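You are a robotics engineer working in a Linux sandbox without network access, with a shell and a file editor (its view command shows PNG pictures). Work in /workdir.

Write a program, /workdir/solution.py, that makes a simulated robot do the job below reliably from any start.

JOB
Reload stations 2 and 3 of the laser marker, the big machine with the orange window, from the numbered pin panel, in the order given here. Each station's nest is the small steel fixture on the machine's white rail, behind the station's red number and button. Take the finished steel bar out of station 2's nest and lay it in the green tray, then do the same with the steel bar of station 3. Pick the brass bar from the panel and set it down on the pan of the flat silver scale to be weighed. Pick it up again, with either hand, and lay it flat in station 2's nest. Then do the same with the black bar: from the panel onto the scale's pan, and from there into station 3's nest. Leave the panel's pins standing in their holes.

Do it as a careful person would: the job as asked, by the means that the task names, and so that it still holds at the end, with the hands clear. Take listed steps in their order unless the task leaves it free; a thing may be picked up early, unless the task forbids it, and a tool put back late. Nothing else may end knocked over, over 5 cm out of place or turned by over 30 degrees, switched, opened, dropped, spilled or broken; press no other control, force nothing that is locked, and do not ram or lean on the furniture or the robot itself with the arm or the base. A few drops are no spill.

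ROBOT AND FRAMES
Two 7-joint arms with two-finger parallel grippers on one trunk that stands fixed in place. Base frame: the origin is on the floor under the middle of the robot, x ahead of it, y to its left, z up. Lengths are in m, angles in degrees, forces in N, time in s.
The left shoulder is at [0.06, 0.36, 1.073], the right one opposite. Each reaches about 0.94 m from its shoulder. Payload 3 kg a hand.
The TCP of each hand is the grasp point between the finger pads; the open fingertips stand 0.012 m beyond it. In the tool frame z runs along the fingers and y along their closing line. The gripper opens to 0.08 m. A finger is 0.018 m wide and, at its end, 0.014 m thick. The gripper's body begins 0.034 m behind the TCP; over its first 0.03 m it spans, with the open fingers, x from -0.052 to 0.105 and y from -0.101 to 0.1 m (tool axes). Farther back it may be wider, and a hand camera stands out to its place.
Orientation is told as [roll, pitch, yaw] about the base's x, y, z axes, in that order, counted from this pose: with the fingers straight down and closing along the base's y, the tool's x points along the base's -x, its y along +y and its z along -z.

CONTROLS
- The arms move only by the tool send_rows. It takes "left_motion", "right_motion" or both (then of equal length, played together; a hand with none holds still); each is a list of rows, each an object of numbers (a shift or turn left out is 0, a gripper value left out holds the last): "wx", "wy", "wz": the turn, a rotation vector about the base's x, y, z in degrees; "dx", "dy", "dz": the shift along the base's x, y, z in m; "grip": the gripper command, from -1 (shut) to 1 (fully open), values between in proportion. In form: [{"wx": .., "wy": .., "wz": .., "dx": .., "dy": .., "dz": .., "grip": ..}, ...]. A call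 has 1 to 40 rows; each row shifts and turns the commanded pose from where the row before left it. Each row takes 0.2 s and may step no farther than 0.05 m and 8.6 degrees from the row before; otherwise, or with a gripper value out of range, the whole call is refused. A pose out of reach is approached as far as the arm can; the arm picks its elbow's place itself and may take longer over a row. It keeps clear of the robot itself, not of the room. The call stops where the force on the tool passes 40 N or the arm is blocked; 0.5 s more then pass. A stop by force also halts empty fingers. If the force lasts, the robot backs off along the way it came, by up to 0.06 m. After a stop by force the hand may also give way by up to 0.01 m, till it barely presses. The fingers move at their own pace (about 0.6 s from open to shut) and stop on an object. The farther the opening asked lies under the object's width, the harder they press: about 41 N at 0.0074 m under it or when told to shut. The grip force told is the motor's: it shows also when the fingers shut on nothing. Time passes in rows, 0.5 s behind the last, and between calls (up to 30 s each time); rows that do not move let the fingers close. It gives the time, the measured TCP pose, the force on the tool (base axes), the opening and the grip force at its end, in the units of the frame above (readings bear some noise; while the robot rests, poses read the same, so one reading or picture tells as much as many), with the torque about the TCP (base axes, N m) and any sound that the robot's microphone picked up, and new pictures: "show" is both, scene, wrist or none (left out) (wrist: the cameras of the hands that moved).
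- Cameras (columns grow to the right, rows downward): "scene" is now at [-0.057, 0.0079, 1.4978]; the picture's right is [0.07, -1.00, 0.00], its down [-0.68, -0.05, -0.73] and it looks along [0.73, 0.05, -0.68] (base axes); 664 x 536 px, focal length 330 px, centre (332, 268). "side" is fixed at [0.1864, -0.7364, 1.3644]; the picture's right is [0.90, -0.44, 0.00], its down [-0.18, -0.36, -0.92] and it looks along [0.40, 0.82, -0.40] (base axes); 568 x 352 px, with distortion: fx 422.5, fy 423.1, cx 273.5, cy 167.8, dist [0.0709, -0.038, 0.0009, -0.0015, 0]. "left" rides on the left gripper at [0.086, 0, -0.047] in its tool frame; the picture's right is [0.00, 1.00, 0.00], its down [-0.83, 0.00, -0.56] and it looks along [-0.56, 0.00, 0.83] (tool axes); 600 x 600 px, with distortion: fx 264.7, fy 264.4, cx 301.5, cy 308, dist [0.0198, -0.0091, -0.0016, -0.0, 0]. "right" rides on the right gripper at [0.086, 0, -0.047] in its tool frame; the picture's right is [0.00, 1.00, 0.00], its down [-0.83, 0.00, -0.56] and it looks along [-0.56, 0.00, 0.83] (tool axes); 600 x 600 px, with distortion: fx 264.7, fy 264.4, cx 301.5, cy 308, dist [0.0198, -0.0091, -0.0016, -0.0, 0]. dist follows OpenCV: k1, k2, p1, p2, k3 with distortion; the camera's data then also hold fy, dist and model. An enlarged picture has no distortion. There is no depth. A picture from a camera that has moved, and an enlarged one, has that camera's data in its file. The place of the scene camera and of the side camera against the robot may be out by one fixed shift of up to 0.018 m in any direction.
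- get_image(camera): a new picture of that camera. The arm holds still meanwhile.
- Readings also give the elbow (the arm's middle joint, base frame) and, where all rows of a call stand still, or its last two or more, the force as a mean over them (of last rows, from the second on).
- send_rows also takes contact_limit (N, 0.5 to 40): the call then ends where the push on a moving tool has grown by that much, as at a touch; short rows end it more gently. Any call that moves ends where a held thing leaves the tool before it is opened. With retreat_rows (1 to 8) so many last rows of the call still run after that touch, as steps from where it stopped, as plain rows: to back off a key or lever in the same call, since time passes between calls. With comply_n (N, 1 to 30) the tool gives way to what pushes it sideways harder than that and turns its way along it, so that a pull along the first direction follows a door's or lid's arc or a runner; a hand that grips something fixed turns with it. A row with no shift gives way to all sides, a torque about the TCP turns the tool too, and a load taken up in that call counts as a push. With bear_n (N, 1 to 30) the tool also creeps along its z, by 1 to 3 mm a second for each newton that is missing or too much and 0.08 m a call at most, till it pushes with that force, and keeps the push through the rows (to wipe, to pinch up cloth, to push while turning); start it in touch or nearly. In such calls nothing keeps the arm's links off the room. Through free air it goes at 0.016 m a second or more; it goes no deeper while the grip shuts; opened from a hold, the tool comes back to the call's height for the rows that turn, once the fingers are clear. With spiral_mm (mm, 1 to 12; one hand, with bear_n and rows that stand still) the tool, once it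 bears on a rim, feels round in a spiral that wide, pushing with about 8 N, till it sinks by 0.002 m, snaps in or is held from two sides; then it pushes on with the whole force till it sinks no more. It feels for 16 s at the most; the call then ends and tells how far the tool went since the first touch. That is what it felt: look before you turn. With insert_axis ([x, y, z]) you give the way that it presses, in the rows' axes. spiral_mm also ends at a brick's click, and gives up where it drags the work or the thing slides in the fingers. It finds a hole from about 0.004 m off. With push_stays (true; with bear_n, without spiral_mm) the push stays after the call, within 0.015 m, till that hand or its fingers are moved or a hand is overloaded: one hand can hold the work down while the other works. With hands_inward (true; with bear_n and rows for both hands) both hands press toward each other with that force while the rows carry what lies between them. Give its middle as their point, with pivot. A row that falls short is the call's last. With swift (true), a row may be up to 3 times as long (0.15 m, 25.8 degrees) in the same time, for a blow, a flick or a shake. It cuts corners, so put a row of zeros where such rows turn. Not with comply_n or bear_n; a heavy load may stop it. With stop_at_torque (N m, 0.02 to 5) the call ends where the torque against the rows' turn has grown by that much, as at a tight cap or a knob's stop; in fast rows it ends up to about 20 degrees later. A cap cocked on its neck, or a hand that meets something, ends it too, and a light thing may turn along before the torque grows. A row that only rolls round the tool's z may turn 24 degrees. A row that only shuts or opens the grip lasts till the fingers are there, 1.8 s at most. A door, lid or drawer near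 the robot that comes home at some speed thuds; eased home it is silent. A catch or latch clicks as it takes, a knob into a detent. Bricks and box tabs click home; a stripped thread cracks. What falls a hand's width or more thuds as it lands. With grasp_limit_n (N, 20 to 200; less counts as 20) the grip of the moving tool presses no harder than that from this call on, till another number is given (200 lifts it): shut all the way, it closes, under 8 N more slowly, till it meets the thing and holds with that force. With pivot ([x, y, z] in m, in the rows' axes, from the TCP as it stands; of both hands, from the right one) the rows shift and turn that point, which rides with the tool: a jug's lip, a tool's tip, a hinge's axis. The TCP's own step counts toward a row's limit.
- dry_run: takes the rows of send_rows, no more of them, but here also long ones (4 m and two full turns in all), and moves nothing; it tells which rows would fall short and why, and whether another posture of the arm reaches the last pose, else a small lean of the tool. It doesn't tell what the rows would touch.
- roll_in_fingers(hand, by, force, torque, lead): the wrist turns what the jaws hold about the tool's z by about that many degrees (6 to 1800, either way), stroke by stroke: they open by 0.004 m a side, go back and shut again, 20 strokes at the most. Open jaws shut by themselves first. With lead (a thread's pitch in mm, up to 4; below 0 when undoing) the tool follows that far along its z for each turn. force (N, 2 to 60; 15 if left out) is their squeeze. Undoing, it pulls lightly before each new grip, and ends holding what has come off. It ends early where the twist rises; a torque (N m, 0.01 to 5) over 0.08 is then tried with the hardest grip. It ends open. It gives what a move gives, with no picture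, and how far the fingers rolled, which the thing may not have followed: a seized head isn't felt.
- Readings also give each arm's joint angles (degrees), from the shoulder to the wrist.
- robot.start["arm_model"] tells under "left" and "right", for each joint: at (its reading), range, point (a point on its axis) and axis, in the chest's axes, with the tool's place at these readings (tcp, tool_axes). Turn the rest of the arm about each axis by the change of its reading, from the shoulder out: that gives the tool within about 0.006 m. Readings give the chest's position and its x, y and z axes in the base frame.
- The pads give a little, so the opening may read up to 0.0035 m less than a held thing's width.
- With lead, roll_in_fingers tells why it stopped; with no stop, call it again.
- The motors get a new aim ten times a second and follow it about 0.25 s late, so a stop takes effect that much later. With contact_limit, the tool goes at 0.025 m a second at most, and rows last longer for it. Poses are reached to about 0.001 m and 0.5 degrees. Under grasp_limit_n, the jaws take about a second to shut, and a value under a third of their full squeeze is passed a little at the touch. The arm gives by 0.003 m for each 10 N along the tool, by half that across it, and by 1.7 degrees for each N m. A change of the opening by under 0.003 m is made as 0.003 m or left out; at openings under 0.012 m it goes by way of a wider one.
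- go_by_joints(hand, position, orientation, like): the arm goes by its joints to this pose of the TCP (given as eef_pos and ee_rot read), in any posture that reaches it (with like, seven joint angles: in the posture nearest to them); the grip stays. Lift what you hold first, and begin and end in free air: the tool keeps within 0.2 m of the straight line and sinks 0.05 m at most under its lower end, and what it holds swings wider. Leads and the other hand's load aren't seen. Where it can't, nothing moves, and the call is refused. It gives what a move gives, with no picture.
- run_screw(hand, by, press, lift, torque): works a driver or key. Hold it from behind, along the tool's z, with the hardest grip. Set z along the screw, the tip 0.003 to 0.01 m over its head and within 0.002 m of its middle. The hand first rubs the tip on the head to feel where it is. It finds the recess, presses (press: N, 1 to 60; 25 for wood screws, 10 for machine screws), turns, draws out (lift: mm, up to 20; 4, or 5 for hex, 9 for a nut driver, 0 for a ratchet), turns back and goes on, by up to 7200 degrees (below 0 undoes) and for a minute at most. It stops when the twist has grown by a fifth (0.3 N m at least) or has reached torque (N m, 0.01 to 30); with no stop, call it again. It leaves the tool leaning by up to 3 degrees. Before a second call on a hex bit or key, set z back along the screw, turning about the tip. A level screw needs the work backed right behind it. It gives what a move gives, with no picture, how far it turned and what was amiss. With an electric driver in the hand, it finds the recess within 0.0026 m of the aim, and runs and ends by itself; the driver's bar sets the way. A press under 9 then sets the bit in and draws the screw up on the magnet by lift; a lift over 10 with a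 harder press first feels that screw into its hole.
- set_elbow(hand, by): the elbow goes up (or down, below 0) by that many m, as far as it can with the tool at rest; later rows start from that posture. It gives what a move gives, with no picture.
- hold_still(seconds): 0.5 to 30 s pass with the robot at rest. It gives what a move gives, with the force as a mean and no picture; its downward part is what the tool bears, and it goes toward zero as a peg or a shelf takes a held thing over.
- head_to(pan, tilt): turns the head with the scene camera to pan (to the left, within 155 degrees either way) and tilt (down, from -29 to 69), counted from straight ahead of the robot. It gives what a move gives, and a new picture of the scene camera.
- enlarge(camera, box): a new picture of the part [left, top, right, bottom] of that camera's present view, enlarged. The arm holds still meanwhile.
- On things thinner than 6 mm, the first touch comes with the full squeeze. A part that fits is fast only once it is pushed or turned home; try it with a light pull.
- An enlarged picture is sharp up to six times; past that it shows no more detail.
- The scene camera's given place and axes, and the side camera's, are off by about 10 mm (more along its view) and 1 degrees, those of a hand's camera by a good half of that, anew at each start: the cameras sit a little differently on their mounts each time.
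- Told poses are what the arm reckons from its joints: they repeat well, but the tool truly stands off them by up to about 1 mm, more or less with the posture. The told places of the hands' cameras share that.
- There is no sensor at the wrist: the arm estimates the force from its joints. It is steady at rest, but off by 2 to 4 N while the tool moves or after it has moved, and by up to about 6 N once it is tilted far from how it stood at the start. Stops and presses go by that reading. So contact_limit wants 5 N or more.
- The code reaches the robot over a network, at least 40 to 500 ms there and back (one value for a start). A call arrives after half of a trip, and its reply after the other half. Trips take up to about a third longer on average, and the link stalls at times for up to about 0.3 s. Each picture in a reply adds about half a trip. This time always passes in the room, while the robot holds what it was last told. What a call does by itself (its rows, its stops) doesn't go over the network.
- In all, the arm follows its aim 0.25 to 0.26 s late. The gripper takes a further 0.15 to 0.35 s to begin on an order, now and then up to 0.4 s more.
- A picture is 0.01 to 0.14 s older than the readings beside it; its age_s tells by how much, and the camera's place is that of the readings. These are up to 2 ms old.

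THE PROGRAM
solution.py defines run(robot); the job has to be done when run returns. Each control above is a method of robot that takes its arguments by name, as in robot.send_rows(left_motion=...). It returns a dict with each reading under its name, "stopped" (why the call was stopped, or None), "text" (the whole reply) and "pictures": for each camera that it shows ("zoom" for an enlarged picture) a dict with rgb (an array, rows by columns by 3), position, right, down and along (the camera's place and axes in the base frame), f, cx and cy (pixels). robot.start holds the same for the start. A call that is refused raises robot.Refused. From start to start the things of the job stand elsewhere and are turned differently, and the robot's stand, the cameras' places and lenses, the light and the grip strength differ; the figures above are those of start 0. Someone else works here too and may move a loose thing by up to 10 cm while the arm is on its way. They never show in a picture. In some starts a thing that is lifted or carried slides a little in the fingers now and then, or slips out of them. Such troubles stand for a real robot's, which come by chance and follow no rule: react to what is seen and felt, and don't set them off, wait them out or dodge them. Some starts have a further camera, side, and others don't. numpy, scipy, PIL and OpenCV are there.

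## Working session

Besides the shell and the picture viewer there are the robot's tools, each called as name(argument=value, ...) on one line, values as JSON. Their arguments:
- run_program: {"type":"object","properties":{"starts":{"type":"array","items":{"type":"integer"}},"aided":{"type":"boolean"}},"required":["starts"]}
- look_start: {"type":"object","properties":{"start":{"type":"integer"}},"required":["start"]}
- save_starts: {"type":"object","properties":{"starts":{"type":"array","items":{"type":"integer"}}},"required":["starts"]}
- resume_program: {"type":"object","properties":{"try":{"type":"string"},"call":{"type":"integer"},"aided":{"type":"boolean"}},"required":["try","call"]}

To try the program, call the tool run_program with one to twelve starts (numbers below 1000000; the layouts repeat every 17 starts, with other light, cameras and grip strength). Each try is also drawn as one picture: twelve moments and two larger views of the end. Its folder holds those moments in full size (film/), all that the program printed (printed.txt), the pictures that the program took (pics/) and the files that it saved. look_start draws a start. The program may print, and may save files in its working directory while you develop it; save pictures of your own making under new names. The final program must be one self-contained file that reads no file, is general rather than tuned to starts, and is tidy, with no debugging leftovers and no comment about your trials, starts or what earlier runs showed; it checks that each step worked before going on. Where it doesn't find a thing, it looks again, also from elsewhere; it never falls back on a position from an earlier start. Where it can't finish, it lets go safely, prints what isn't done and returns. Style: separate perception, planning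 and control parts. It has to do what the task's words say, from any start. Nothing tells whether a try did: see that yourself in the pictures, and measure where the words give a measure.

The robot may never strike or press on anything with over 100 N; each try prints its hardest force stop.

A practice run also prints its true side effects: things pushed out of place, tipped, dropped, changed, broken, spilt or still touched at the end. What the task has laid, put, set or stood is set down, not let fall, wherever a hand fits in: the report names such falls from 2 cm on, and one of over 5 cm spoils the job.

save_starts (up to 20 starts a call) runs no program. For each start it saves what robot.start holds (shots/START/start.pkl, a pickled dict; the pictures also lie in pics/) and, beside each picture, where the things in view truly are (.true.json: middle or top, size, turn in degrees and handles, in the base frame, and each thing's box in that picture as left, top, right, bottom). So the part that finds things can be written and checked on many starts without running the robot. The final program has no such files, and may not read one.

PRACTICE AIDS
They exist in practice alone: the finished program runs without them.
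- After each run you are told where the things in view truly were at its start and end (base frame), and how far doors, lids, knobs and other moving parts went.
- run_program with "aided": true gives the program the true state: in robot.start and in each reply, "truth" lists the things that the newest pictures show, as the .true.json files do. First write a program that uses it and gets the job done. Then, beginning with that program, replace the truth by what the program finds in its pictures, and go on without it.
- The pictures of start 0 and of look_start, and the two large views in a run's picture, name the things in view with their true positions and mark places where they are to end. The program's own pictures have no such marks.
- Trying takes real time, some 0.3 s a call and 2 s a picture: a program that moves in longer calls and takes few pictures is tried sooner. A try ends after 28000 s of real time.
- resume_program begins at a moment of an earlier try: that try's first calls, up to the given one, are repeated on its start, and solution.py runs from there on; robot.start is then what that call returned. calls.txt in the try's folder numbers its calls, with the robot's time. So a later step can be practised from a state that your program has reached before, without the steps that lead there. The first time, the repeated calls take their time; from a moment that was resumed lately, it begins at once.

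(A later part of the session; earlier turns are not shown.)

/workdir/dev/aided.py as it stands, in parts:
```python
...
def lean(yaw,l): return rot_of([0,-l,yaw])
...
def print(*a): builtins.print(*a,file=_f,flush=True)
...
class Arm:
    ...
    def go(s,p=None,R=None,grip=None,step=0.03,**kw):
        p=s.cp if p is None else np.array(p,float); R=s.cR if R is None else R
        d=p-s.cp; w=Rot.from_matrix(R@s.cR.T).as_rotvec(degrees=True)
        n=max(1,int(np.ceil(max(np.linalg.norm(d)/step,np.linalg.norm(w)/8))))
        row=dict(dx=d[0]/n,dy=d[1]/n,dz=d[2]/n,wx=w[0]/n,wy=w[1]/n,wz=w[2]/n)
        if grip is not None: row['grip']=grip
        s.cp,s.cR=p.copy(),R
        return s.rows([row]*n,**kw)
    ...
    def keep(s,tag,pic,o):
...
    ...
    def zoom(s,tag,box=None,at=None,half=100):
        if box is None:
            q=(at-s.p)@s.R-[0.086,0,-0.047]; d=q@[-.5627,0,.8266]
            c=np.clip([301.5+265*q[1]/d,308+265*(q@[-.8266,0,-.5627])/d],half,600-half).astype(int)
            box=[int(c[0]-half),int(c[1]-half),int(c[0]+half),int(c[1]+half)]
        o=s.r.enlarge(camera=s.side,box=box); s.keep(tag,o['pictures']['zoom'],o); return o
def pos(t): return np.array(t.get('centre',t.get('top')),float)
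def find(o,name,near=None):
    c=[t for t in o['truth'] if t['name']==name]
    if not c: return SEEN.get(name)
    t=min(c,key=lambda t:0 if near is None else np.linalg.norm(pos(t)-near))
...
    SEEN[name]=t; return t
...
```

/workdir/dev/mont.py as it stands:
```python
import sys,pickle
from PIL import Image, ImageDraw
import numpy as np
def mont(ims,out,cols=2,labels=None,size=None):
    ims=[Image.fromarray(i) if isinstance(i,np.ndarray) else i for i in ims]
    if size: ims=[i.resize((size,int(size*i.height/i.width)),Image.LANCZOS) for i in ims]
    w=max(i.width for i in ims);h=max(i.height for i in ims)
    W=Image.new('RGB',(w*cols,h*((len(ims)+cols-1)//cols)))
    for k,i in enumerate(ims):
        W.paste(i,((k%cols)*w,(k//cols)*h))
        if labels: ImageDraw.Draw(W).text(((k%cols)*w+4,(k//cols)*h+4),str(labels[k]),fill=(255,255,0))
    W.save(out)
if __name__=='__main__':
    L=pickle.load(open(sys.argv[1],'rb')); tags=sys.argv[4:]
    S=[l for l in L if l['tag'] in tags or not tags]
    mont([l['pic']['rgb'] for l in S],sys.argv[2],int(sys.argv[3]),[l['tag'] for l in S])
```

View /tmp/a.png

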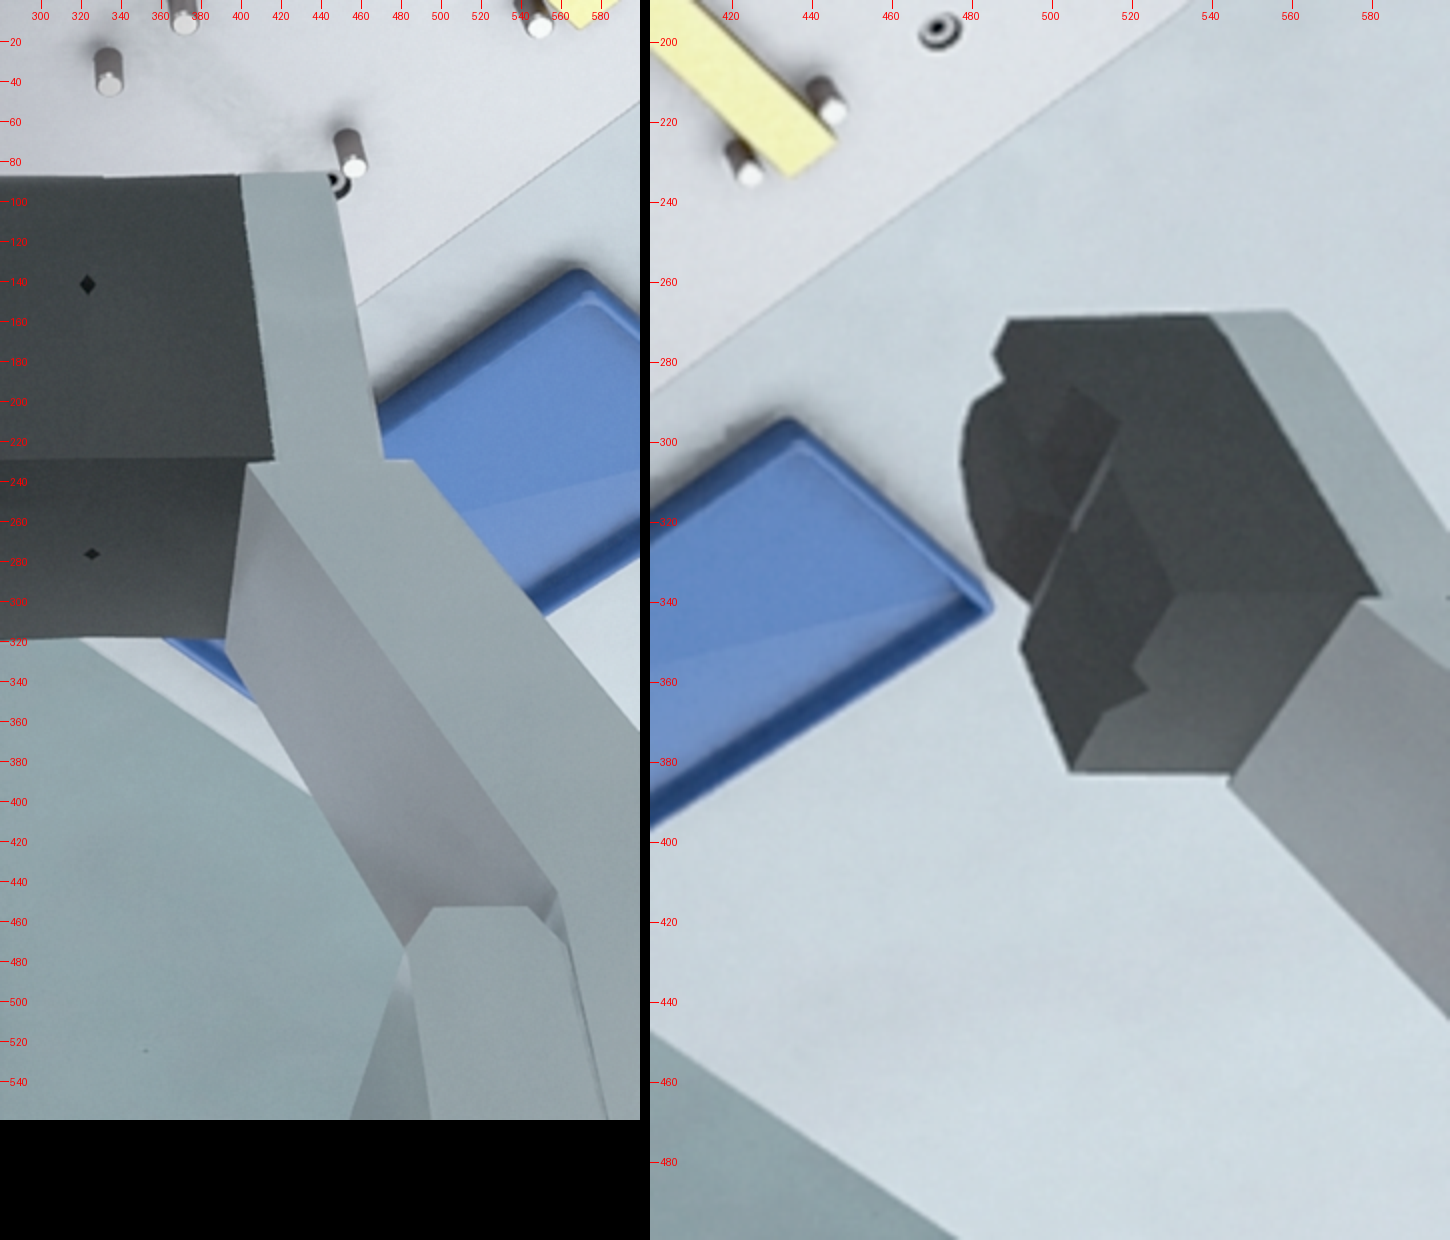

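```bash
cd /workdir; ls; ls dev runs; cat dev/aided.py; cat dev/geo.py; cat dev/show.py; nproc; free -g
```

```text
dev
pics
runs
shots
solution.py
start0
summ.py
dev:
aided.py
ba0.py
base.py
cal0.pkl
geo.py
m1.py
m2.py
mont.py
show.py
v1.py

runs:
002_start0
003_start0
004_start0
005_start0
005_start3
006_start0
006_start3
007_start1
007_start10
007_start13
007_start15
007_start16
007_start2
007_start4
007_start5
007_start7
007_start8
008_start0
008_start1
008_start15
008_start8
import numpy as np, pickle
from scipy.spatial.transform import Rotation as Rot
R0=np.diag([-1.,1,-1]); Z=np.array([0,0,1.])
def rot_of(rpy): return Rot.from_euler('xyz',rpy,degrees=True).as_matrix()@R0
def lean(yaw,l): return rot_of([0,-l,yaw])
_f=open('trace.txt','w')
import builtins
def print(*a): builtins.print(*a,file=_f,flush=True)
class Lost(Exception): pass
LOG=[]; SEEN={}
class Arm:
    def __init__(s,robot,side,st):
        s.r=robot; s.side=side; s.upd(st); s.cp,s.cR=s.p.copy(),s.R.copy()
    def upd(s,o):
        s.o=o; s.p=np.array(o[s.side+'_eef_pos']); s.R=rot_of(o[s.side+'_ee_rot']); s.open=o[s.side+'_opening']
    def rows(s,rs,**kw):
        o=s.r.send_rows(**{s.side+'_motion':rs},**kw); s.upd(o)
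        if o['stopped']:
            s.cp,s.cR=s.p.copy(),s.R.copy()
            if 'as was asked' not in o['stopped']: print(o['clock'],'STOP',s.p,o['stopped'][:70],[l for l in o['text'].split('\n') if 'sound' in l or 'heard' in l])
            if 'left the tool' in o['stopped']: raise Lost()
        return o
    def go(s,p=None,R=None,grip=None,step=0.03,**kw):
        p=s.cp if p is None else np.array(p,float); R=s.cR if R is None else R
        d=p-s.cp; w=Rot.from_matrix(R@s.cR.T).as_rotvec(degrees=True)
        n=max(1,int(np.ceil(max(np.linalg.norm(d)/step,np.linalg.norm(w)/8))))
        row=dict(dx=d[0]/n,dy=d[1]/n,dz=d[2]/n,wx=w[0]/n,wy=w[1]/n,wz=w[2]/n)
        if grip is not None: row['grip']=grip
        s.cp,s.cR=p.copy(),R
        return s.rows([row]*n,**kw)
    def touch(s,dist):
        return s.go(s.cp-dist*Z,step=.001,contact_limit=5)
    def keep(s,tag,pic,o):
        LOG.append(dict(tag=tag,pic=pic,p=s.p.copy(),R=s.R.copy(),open=s.open,truth=o.get('truth'),side=s.side,clock=s.o['clock']))
    def shot(s,tag):
        o=s.r.get_image(camera=s.side); s.keep(tag,o['pictures'][s.side],o); return o
    def zoom(s,tag,box=None,at=None,half=100):
        if box is None:
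            q=(at-s.p)@s.R-[0.086,0,-0.047]; d=q@[-.5627,0,.8266]
            c=np.clip([301.5+265*q[1]/d,308+265*(q@[-.8266,0,-.5627])/d],half,600-half).astype(int)
            box=[int(c[0]-half),int(c[1]-half),int(c[0]+half),int(c[1]+half)]
        o=s.r.enlarge(camera=s.side,box=box); s.keep(tag,o['pictures']['zoom'],o); return o
def pos(t): return np.array(t.get('centre',t.get('top')),float)
def find(o,name,near=None):
    c=[t for t in o['truth'] if t['name']==name]
    if not c: return SEEN.get(name)
    t=min(c,key=lambda t:0 if near is None else np.linalg.norm(pos(t)-near))
    if name in SEEN and 'steel' not in name and np.linalg.norm(pos(t)-pos(SEEN[name]))>.004 and 'bar' not in name: print(LOG[-1]['tag'] if LOG else '','MOVED',name,pos(SEEN[name]),pos(t),t.get('yaw'))
    SEEN[name]=t; return t
def hyaw(t,ref=45): return (t['yaw']-90-ref+90)%180-90+ref
def tipz(l): return .012*np.cos(np.radians(l))+.009*np.sin(np.radians(l))
def pick(A,name,near,l,tag,nest=False):
    for k in range(4):
        A.go(near+.10*Z+[0,0,0],lean(45,l),grip=-.35)
        o=A.shot(tag+'_far'); A.zoom(tag+'_farz',at=near)
        t=find(o,name,near); c=pos(t); print(A.o['clock'],'pick',name,t['centre'],t['yaw'],t['tilt'],t['foot_top_z'],'expected',np.round(near,3))
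        if np.linalg.norm(c-near)>.02: near=c; continue
        A.go(c+.03*Z,lean(hyaw(t),l)); o=A.zoom(tag+'_hover',at=c)
        t=find(o,name,c)
        if np.linalg.norm(pos(t)-c)>.003: print(A.o['clock'],'MOVED late',c,t); near=pos(t); continue
        foot=t['foot_top_z'][0]
        if nest and abs(foot-.918)<.002: A.go([c[0],c[1],foot+tipz(l)],step=.01)
        else:
            A.go([c[0],c[1],foot+tipz(l)+.004],step=.01); A.touch(.012); print('  touch',round(A.p[2]-foot-tipz(l),4)); A.go(A.cp+.0008*Z)
        A.go(grip=-1); print('  open',A.open)
        if A.open<.003: A.go(A.cp+.05*Z,grip=-.35); continue
        A.go(A.cp+.02*Z,step=.01); o=A.zoom(tag+'_held',[200,300,400,500]); inhand(A,o,name)
        return
    raise RuntimeError('no pick')
def inhand(A,o,name):
    t=find(o,name,A.p); print('  inhand',np.round((pos(t)-A.p)@A.R*1e3),t['yaw'],t['tilt'],A.open); return t
def put(A,name,target,l,tag,carry,off=np.zeros(3)):
    t=SEEN[target]; A.go([*A.cp[:2],carry]); A.go([*(pos(t)+off)[:2],carry],lean(45,l))
    if 'nest' not in target:
        A.go([*(pos(t)+off)[:2],1.02]); o=A.shot(tag+'_far'); t=find(o,target)
    c=pos(t)+off
    A.go(c+(.018+tipz(l))*Z); o=A.zoom(tag+'_hover',[175,225,425,475]); b=inhand(A,o,name); find(o,target)
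    d=c-pos(b); d[2]+=.003+.006
    if np.linalg.norm(d[:2])<.0015: d[:2]=0
    A.go(A.cp+d,step=.01); A.touch(.02); print('  put touch',round(A.p[2]-c[2]-tipz(l),4))
    A.go(grip=-.4); A.go(A.cp+.035*Z); o=A.zoom(tag+'_after',at=c); t=find(o,name,c); print(A.o['clock'],'placed',name,t['centre'],t['yaw'],t['tilt'],'goal',c)
    A.go([*A.cp[:2],carry])
    return pos(t)
def transfer(A,name,src,target,l,tag,carry,off=np.zeros(3),nest=False):
    for k in range(4):
        try:
            pick(A,name,src,l,tag+f'_pick{k}',nest); return put(A,name,target,l,tag+f'_put{k}',carry,off)
        except Lost:
            p=A.p.copy(); A.go([*A.cp[:2],1.08],grip=1); o=A.shot(tag+f'_lost{k}'); t=find(o,name,p); print('  LOST at',p,t)
            o=A.r.get_image(camera='scene'); A.keep(tag+f'_lostscene{k}',o['pictures']['scene'],o)
            src=pos(t)
            if src[2]<.8: raise RuntimeError('floor')
def run(robot):
    try: job(robot)
    except RuntimeError as e: print('FAILED',e)
    finally: pickle.dump(LOG,open('log.pkl','wb'))
def job(robot):
    st=robot.start; R=Arm(robot,'right',st); L=Arm(robot,'left',st)
    V=np.array([-1,1,0])/2**.5
    for n in ['done tray','parts scale pan','station two nest','station three nest','brass bar','black aluminium bar']: find(st,n)
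    for c,p in st['pictures'].items(): R.keep('start_'+c,p,st)
    R.go([.5,-.3,1.18],lean(0,-12)); L.go([.55,.3,1.18],lean(0,-12))
    for A in (R,L):
        A.shot(A.side+'_survey'); A.zoom(A.side+'_surveyz',[150,150,450,450])
        A.zoom(A.side+'_f80',[100,250,500,600]); A.go(grip=-1); A.zoom(A.side+'_f0',[200,370,400,570]); A.go(grip=1)
    L.go([.45,.45,1.15],lean(0,0))
    R.go([.48,-.05,1.18],lean(0,-12)); R.shot('right_survey2')
    R.go([.6,-.15,1.1],lean(45,10))
    n2,n3=pos(SEEN['station two nest']),pos(SEEN['station three nest'])
    transfer(R,'steel bar',n2,'done tray',15,'s2',.98,.035*V,True)
    transfer(R,'steel bar',n3,'done tray',0,'s3',.98,-.035*V,True)
    for name,nest,l in (('brass bar','station two nest',15),('black aluminium bar','station three nest',0)):
        R.go([*R.cp[:2],1.05]); R.go([.55,-.3,1.08])
        c=transfer(L,name,pos(SEEN[name]),'parts scale pan',0,name[:3]+'L',1.005)
        L.go([*L.cp[:2],1.08]); L.go([.5,.45,1.12])
        transfer(R,name,c,nest,l,name[:3]+'R',.98)
    R.go([*R.cp[:2],1.05]); R.go([.55,-.3,1.1])
import numpy as np, pickle, cv2
from scipy.spatial.transform import Rotation as Rot
from scipy.optimize import least_squares
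U=np.array([1,1,0])/2**.5; V=np.array([-1,1,0])/2**.5; Z=np.array([0,0,1.])
M=np.stack([U,V,Z],1)
def camRt(pic,x=None):
    R=np.stack([pic['right'],pic['down'],pic['along']],1); u,_,vt=np.linalg.svd(R); R=u@vt
    t=np.array(pic['position'],float)
    if x is not None:
        t=t+R@x[:3]; R=R@Rot.from_rotvec(x[3:6]).as_matrix()
    return R,t
def proj(pic,P,x=None):
    R,t=camRt(pic,x); q=(np.atleast_2d(P)-t)@R; a=q[:,0]/q[:,2]; b=q[:,1]/q[:,2]
    if 'dist' in pic:
        k1,k2,p1,p2,k3=pic['dist']; r=a*a+b*b; g=1+k1*r+k2*r*r+k3*r**3
        a,b=a*g+2*p1*a*b+p2*(r+2*a*a), b*g+p1*(r+2*b*b)+2*p2*a*b
    return np.stack([a*pic['f']+pic['cx']-.5,b*pic.get('fy',pic['f'])+pic['cy']-.5],1)
def ray(pic,px,x=None):
    R,t=camRt(pic,x); px=np.array(px,float)+.5
    if 'dist' in pic:
        K=np.array([[pic['f'],0,pic['cx']],[0,pic['fy'],pic['cy']],[0,0,1]])
        a=cv2.undistortPoints(px.reshape(1,1,2),K,np.array(pic['dist'],float)).ravel()
    else: a=(px-[pic['cx'],pic['cy']])/pic['f']
    d=R@np.array([a[0],a[1],1]); return t,d/np.linalg.norm(d)
def tri(rays):
    A=sum(np.eye(3)-np.outer(d,d) for t,d in rays); b=sum((np.eye(3)-np.outer(d,d))@t for t,d in rays)
    p=np.linalg.solve(A,b); return p,max(np.linalg.norm(np.cross(p-t,d)) for t,d in rays)
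def onplane(pic,px,z,x=None):
    t,d=ray(pic,px,x); return t+d*(z-t[2])/d[2]
def blob(pic,px,r):
    g=pic['rgb'].astype(float).mean(2); c=np.array(px,float)
    for _ in range(5):
        x0,y0=int(round(c[0])),int(round(c[1])); r=int(r)
        if min(x0,y0)<r or max(x0,y0)>=600-r: return None
        w=g[y0-r:y0+r+1,x0-r:x0+r+1]; yy,xx=np.mgrid[y0-r:y0+r+1,x0-r:x0+r+1]
        m=np.hypot(xx-c[0],yy-c[1])<r
        lo=np.percentile(w[m],5); hi=np.percentile(w[m],70)
        k=np.clip(((lo+hi)/2-w)/(hi-lo+1e-6)*4+.5,0,1)*m
        n,lab=cv2.connectedComponents((k>0).astype(np.uint8)); 
        i=lab[r,r]
        if i==0: i=lab.ravel()[np.argmin(np.where(m,w,999))]
        k=k*(lab==i)
        c=np.array([(k*xx).sum(),(k*yy).sum()])/k.sum()
    return c
def rect(pic,o,a,b,ra,rb,res,x=None):
    s=np.arange(ra[0],ra[1],res); t=np.arange(rb[0],rb[1],res)
    S,T=np.meshgrid(s,t); P=o+S.reshape(-1,1)*a+T.reshape(-1,1)*b
    p=proj(pic,P,x).reshape(S.shape+(2,)).astype(np.float32)
    return cv2.remap(pic['rgb'],p[...,0],p[...,1],cv2.INTER_LINEAR)
import sys,pickle,glob
from mont import mont
# show.py out cols size run:tag ...
out,cols,size=sys.argv[1],int(sys.argv[2]),int(sys.argv[3]); ims=[];lab=[];C={}
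for a in sys.argv[4:]:
    r,tags=a.split(':')
    if r not in C: C[r]={l['tag']:l for l in pickle.load(open(glob.glob(f'runs/*{r}/log.pkl')[-1],'rb'))}
    for t in tags.split(','): ims.append(C[r][t]['pic']['rgb']); lab.append(r+' '+t)
mont(ims,out,cols,lab,size)
2
               total        used        free      shared  buff/cache   available
Mem:               3           0           3           0           0           3
Swap:              0           0           0
```

```bash
cd /workdir; cat dev/mont.py; cat dev/ba0.py; python3 - <<'E'
import pickle
L=pickle.load(open('runs/007_start13/log.pkl','rb'))
print([l['tag'] for l in L])
l=L[10]; print({k:(v if k!='rgb' else v.shape) for k,v in l['pic'].items()}); print(l['truth'])
E
python3 dev/show.py /tmp/a.png 3 600 007_start13:start_scene,right_survey,left_survey,s2_pick0_far,s2_pick0_hover,braR_put0_hover
```

```text
import sys,pickle
from PIL import Image, ImageDraw
import numpy as np
def mont(ims,out,cols=2,labels=None,size=None):
    ims=[Image.fromarray(i) if isinstance(i,np.ndarray) else i for i in ims]
    if size: ims=[i.resize((size,int(size*i.height/i.width)),Image.LANCZOS) for i in ims]
    w=max(i.width for i in ims);h=max(i.height for i in ims)
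    W=Image.new('RGB',(w*cols,h*((len(ims)+cols-1)//cols)))
    for k,i in enumerate(ims):
        W.paste(i,((k%cols)*w,(k//cols)*h))
        if labels: ImageDraw.Draw(W).text(((k%cols)*w+4,(k//cols)*h+4),str(labels[k]),fill=(255,255,0))
    W.save(out)
if __name__=='__main__':
    L=pickle.load(open(sys.argv[1],'rb')); tags=sys.argv[4:]
    S=[l for l in L if l['tag'] in tags or not tags]
    mont([l['pic']['rgb'] for l in S],sys.argv[2],int(sys.argv[3]),[l['tag'] for l in S])
from geo import *
L={l['tag']:l for l in pickle.load(open('runs/003_start0/log.pkl','rb'))}
obs={'n0z':{'-+':(200,259),'++':(412,259),'--':(209,357),'+-':(403,357),'b-+':(123,155),'b++':(488,155)},
'n3z':{'-+':(280,190),'--':(186,283),'++':(436,338),'+-':(342,411),'b-+':(243,32),'b--':(115,177),'b++':(506,301)},
'n5z':{'--':(229,209),'-+':(397,209),'+-':(243,421),'++':(383,421),'b--':(205,26),'b-+':(445,26)},
'n6z':{'--':(216,203),'-+':(412,203),'+-':(238,419),'++':(387,419)},
'n7z':{'--':(182,214),'-+':(401,212),'+-':(248,425),'++':(411,425)},
'n9z':{'--':(341,203),'-+':(430,293),'+-':(191,346),'++':(280,419),'b--':(389,71),'b-+':(509,207)}}
names=['--','-+','+-','++','b--','b-+','b++']
def solve(obs):
    P0=np.array([tri([ray(L[t]['pic'],o[n]) for t,o in obs.items() if n in o])[0] for n in names])
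    def f(x):
        P=x[6:].reshape(-1,3)
        return np.concatenate([(proj(L[t]['pic'],P[names.index(n)],x)[0]-p) for t,o in obs.items() for n,p in o.items()])
    r=least_squares(f,np.r_[np.zeros(6),P0.ravel()],x_scale=1e-3,loss='soft_l1')
    print('rms px',np.sqrt(np.mean(f(r.x)**2)),'cam',r.x[:3]*1e3,np.degrees(r.x[3:6]))
    return r.x,f
x,f=solve(obs)
P=x[6:].reshape(-1,3)
obs2={}
for t in L:
    if t[0]=='n' and t[-1]=='z':
        obs2[t]={}
        for n,p in zip(names,P):
            if n[0]=='b' and n not in obs.get(t,{}): continue
            q=proj(L[t]['pic'],p,x)[0]; d=np.linalg.norm(p-L[t]['pic']['position'])
            c=blob(L[t]['pic'],q,0.0022*L[t]['pic']['f']/d)
            if c is not None and np.linalg.norm(c-q)<4: obs2[t][n]=c
x,f=solve(obs2); P=x[6:].reshape(-1,3)
c=P[:4].mean(0); print(c)
for n,p in zip(names,P): print(n,np.round((p-c)@M*1e3,2),p[2])
for t,o in obs2.items(): print(t,np.round([proj(L[t]['pic'],P[names.index(n)],x)[0]-p for n,p in o.items()],1).tolist())
pickle.dump((x[:6],c),open('dev/cal0.pkl','wb'))
['start_scene', 'start_right', 'start_left', 'start_side', 'right_survey', 'right_surveyz', 'right_f80', 'right_f0', 'left_survey', 'left_surveyz', 'left_f80', 'left_f0', 'right_survey2', 's2_pick0_far', 's2_pick0_farz', 's2_pick0_hover', 's2_pick0_held', 's2_put0_far', 's2_put0_hover', 's2_put0_after', 's3_pick0_far', 's3_pick0_farz', 's3_pick0_hover', 's3_pick0_held', 's3_put0_far', 's3_put0_hover', 's3_put0_after', 'braL_pick0_far', 'braL_pick0_farz', 'braL_pick0_hover', 'braL_pick0_held', 'braL_put0_far', 'braL_put0_hover', 'braL_put0_after', 'braR_pick0_far', 'braR_pick0_farz', 'braR_pick0_hover', 'braR_pick0_held', 'braR_put0_hover', 'braR_put0_after', 'blaL_pick0_far', 'blaL_pick0_farz', 'blaL_pick0_hover', 'blaL_pick0_held',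 'blaL_put0_far', 'blaL_put0_hover', 'blaL_put0_after', 'blaR_pick0_far', 'blaR_pick0_farz', 'blaR_pick0_hover', 'blaR_pick0_far', 'blaR_pick0_farz', 'blaR_pick0_hover', 'blaR_pick0_held', 'blaR_put0_hover', 'blaR_put0_after']
{'position': array([0.4767, 0.3001, 1.2436]), 'right': array([-0.0031,  1.    , -0.0013]), 'down': array([0.9267, 0.0033, 0.3758]), 'along': array([ 0.3758, -0.    , -0.9267]), 'f': 398.2, 'cx': 302.2, 'cy': 134.3, 'age_s': 0.052, 'rgb': (600, 600, 3)}
[{'name': 'steel bar', 'centre': [0.787, -0.16, 0.921], 'size': [0.013, 0.07, 0.006], 'yaw': 135.0, 'tilt': 0, 'foot_top_z': [0.918, 0.924]}, {'name': 'done tray', 'top': [0.295, 0.115, 0.879], 'size': [0.182, 0.092], 'yaw': 135.0}, {'name': 'steel bar', 'centre': [0.61, -0.337, 0.921], 'size': [0.013, 0.07, 0.006], 'yaw': 135.0, 'tilt': 0, 'foot_top_z': [0.918, 0.924]}, {'name': 'brass bar', 'centre': [0.652, 0.388, 0.965], 'size': [0.013, 0.07, 0.006], 'yaw': 135.0, 'tilt': 0, 'foot_top_z': [0.962, 0.968]}, {'name': 'parts scale pan', 'top': [0.474, 0.184, 0.894], 'size': [0.146, 0.14], 'yaw': -135.0}, {'name': 'station two nest', 'top': [0.787, -0.16, 0.918], 'size': [0.015, 0.073], 'yaw': 135.0}, {'name': 'black aluminium bar', 'centre': [0.601, 0.439, 0.965], 'size': [0.013, 0.07, 0.006], 'yaw': 135.0, 'tilt': 0, 'foot_top_z': [0.962, 0.968]}, {'name': 'station three nest', 'top': [0.61, -0.337, 0.918], 'size': [0.015, 0.073], 'yaw': 135.0}, {'name': 'locating pin', 'centre': [0.626, 0.378, 0.963], 'size': [0.006, 0.006, 0.017], 'yaw': 135.0, 'tilt': 0, 'foot_top_z': [0.954, 0.971]}, {'name': 'locating pin', 'centre': [0.641, 0.362, 0.963], 'size': [0.006, 0.006, 0.017], 'yaw': 135.0, 'tilt': 0, 'foot_top_z': [0.954, 0.971]}, {'name': 'locating pin', 'centre': [0.59, 0.413, 0.963], 'size': [0.006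, 0.006, 0.017], 'yaw': 135.0, 'tilt': 0, 'foot_top_z': [0.954, 0.971]}, {'name': 'locating pin', 'centre': [0.676, 0.327, 0.963], 'size': [0.006, 0.006, 0.017], 'yaw': 135.0, 'tilt': 0, 'foot_top_z': [0.954, 0.971]}, {'name': 'locating pin', 'centre': [0.575, 0.428, 0.963], 'size': [0.006, 0.006, 0.017], 'yaw': 135.0, 'tilt': 0, 'foot_top_z': [0.954, 0.971]}, {'name': 'locating pin', 'centre': [0.691, 0.312, 0.963], 'size': [0.006, 0.006, 0.017], 'yaw': 135.0, 'tilt': 0, 'foot_top_z': [0.954, 0.971]}, {'name': 'locating pin', 'centre': [0.662, 0.414, 0.963], 'size': [0.006, 0.006, 0.017], 'yaw': 135.0, 'tilt': 0, 'foot_top_z': [0.954, 0.971]}, {'name': 'locating pin', 'centre': [0.678, 0.399, 0.963], 'size': [0.006, 0.006, 0.017], 'yaw': 135.0, 'tilt': 0, 'foot_top_z': [0.954, 0.971]}]
```

View /tmp/a.png

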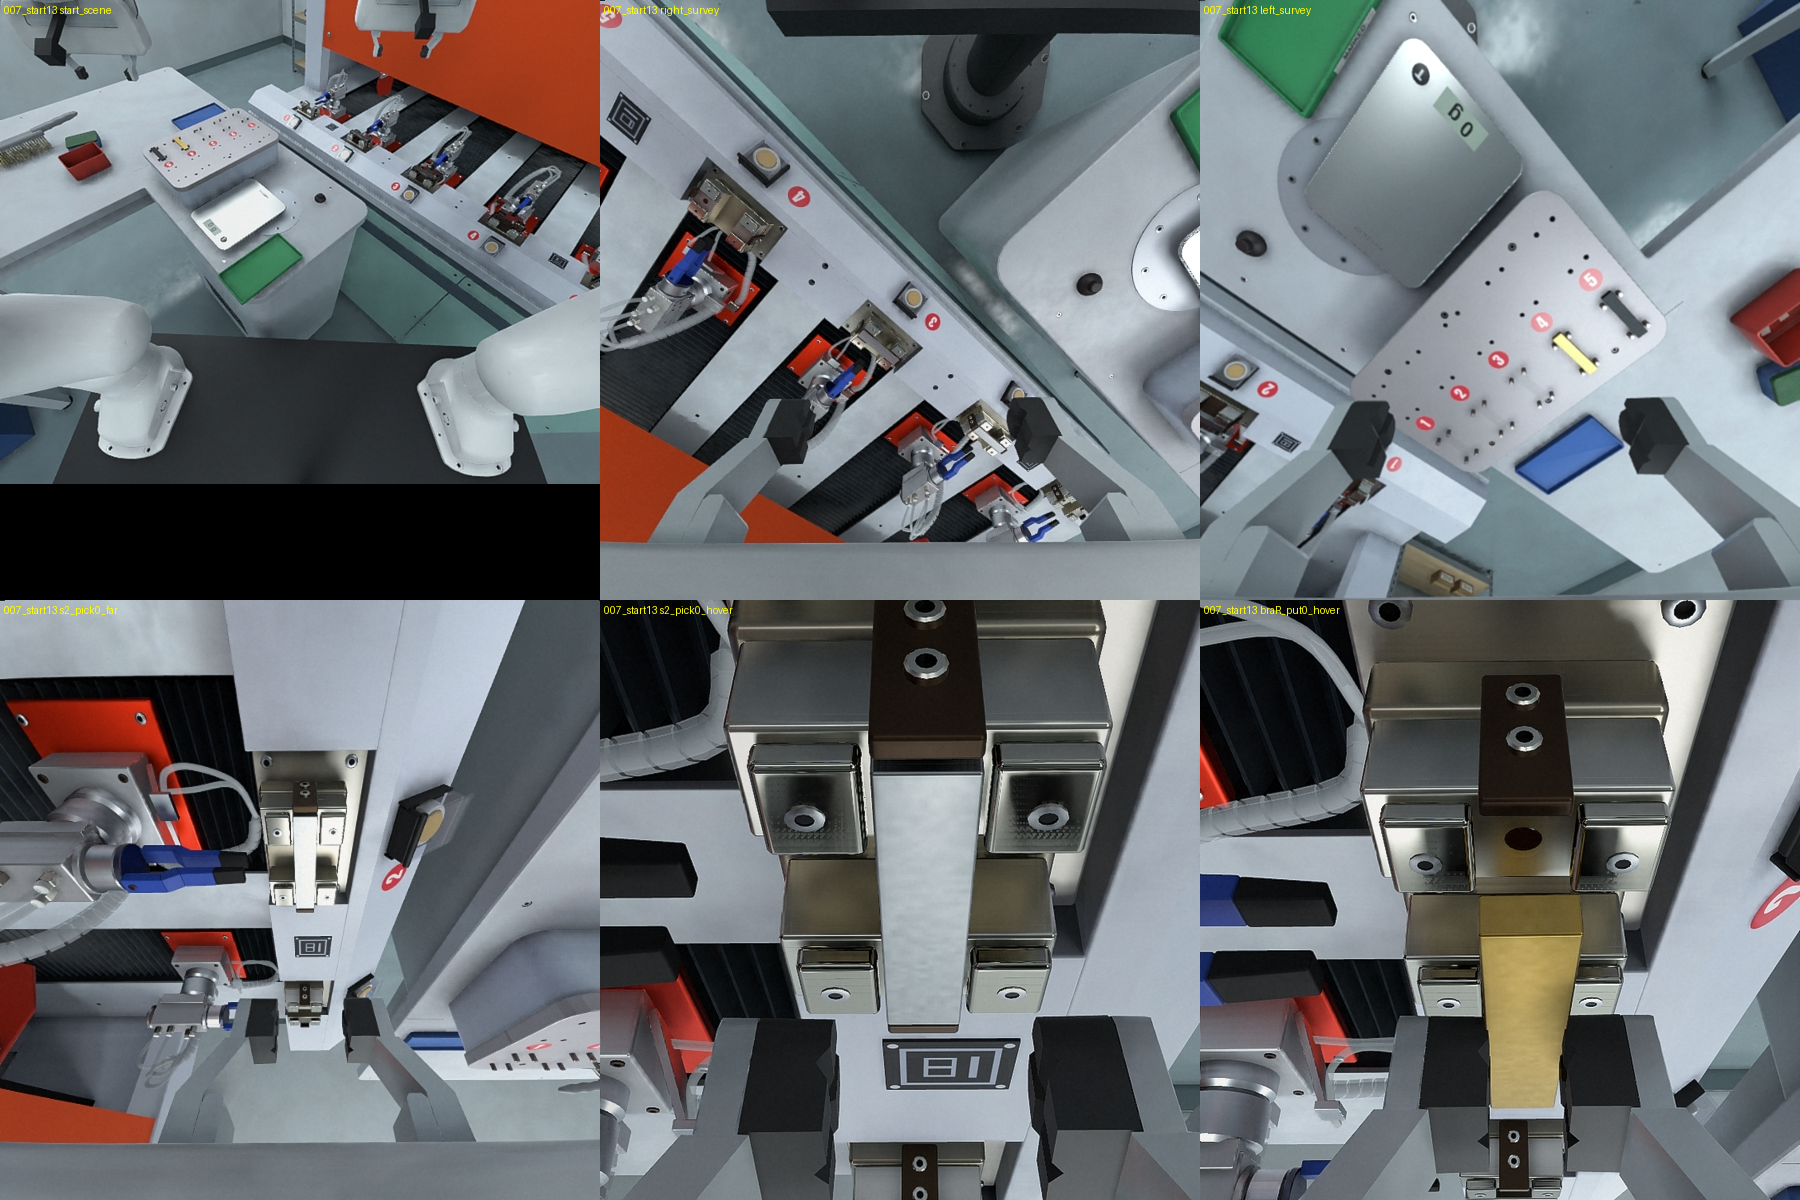

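```bash
cd /workdir; python3 dev/show.py /tmp/a.png 3 600 007_start13:left_f80,left_f0,right_f0 007_start4:right_f80,left_f0,right_f0
```

```text
(no output)
```

View /tmp/a.png

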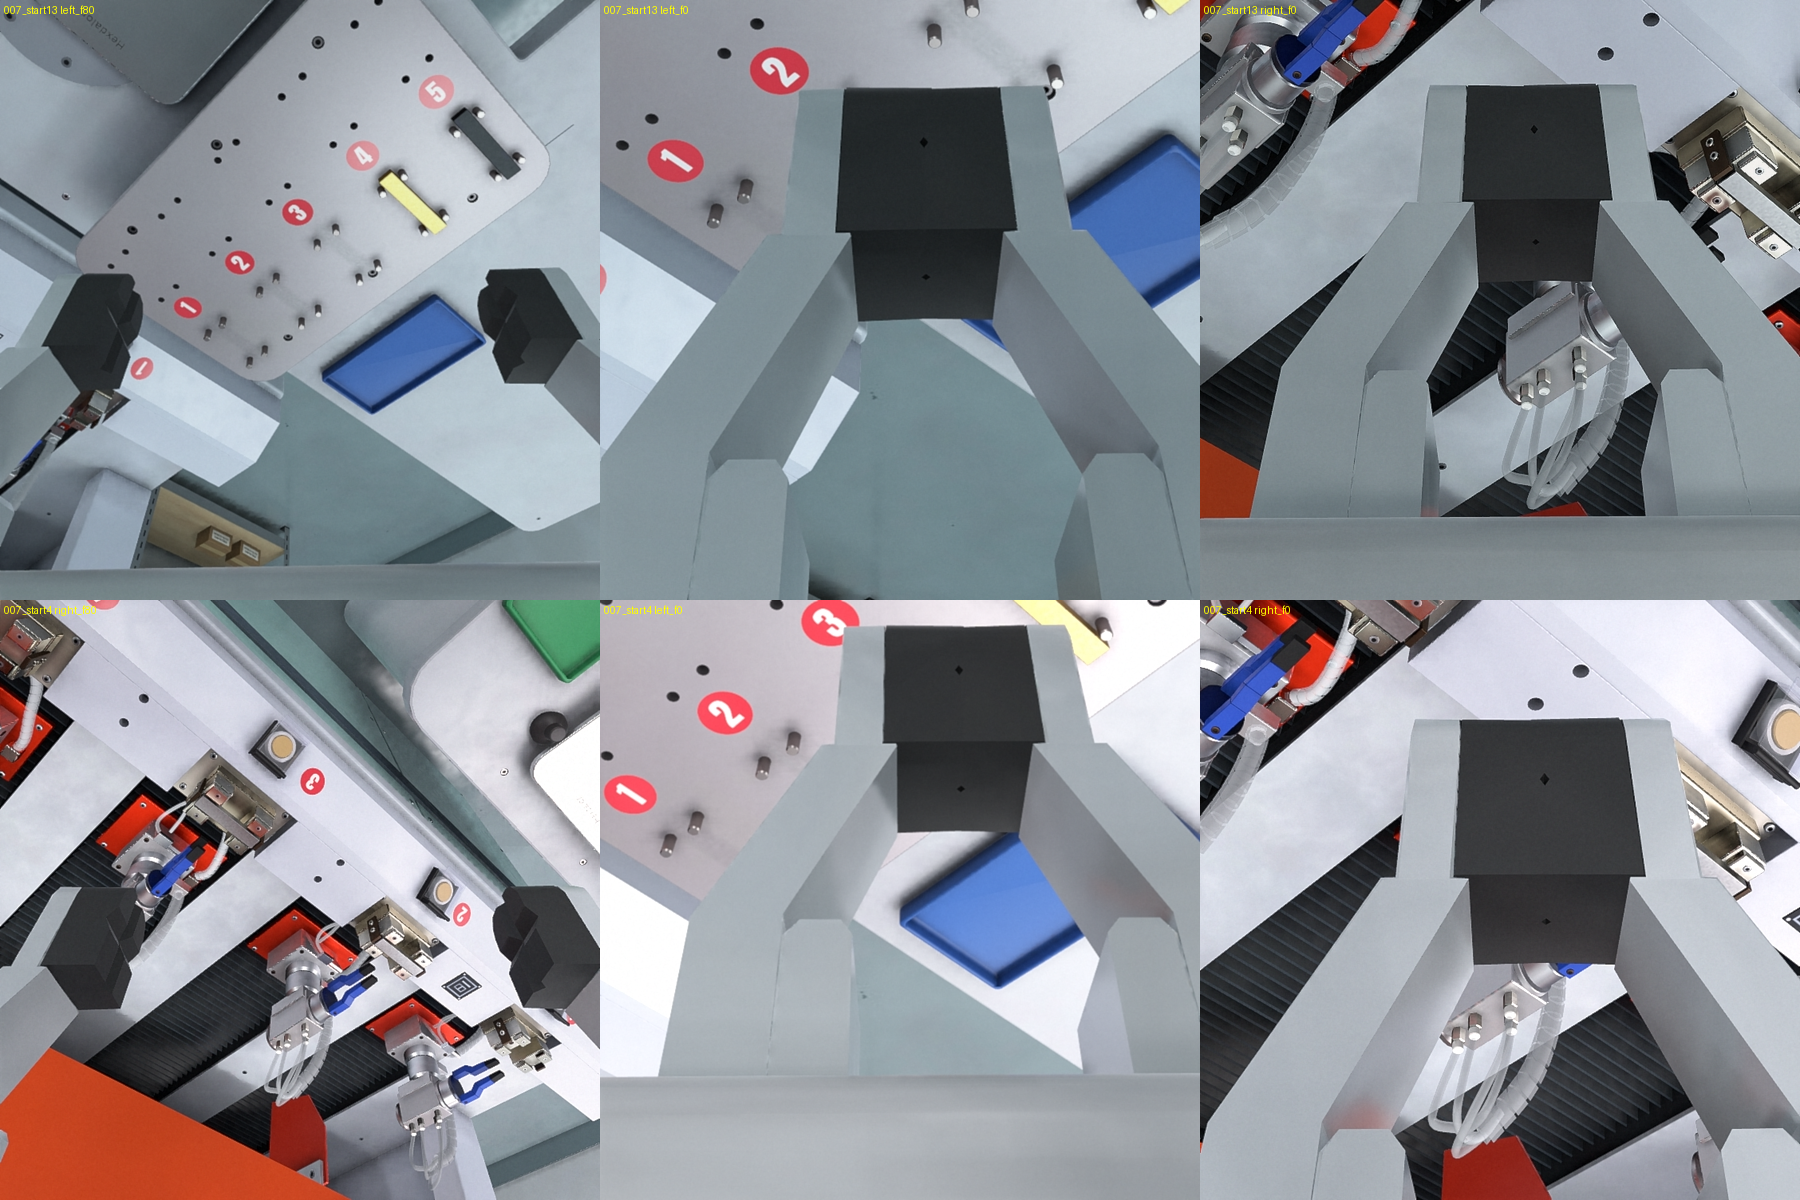

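```bash
cd /workdir; python3 - <<'E'
s=open('dev/aided.py').read()
s=s[:s.index('def job(robot):')]+'''
def job(robot):
    st=robot.start; R=Arm(robot,'right',st); L=Arm(robot,'left',st)
    V=np.array([-1,1,0])/2**.5; U=np.array([1,1,0])/2**.5
    for n in ['done tray','parts scale pan','station two nest','station three nest','brass bar','black aluminium bar']: find(st,n)
    for c,p in st['pictures'].items(): R.keep('start_'+c,p,st)
    for A in (R,L):
        for g,box in ((1,[70,140,530,600]),(.3,[110,220,490,600]),(-.4,[150,300,450,600]),(-.8,[170,340,430,600])):
            A.go(grip=g); A.zoom(A.side+'_g%d'%round(40*(g+1)),box)
    n2,n3=pos(SEEN['station two nest']),pos(SEEN['station three nest'])
    L.go([.58,.3,1.18],lean(0,-15),grip=-.4); L.zoom('left_scan0',[0,0,600,600]); L.zoom('left_panel',at=pos(SEEN['brass bar'])-.06*V-.03*U,half=130)
    L.go([.5,.2,1.18],lean(45,-15)); L.zoom('left_scan1',[0,0,600,600]); L.zoom('left_scale',at=pos(SEEN['parts scale pan']),half=110)
    L.go([.45,.45,1.15],lean(0,0))
    for k,(p,y) in enumerate((([.6,-.33,1.18],0),([.68,-.15,1.18],0),([.48,0,1.18],0))):
        R.go(p,lean(y,-15),grip=-.4); R.zoom('right_scan%d'%k,[0,0,600,600])
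        if k<2:
            for j,n in ((2,n2),(3,n3)): R.zoom('right_disc%d_%d'%(j,k),at=n+.0404*U+.0725*V-.032*Z,half=50)
    R.zoom('right_scale',at=pos(SEEN['parts scale pan']),half=110); R.zoom('right_tray',at=pos(SEEN['done tray']),half=110)
    o=robot.enlarge(camera='scene',box=[230,60,664,400]); R.keep('scenez',o['pictures']['zoom'],o)
'''
open('solution.py','w').write(s)
E
```

```text
(no output)
```

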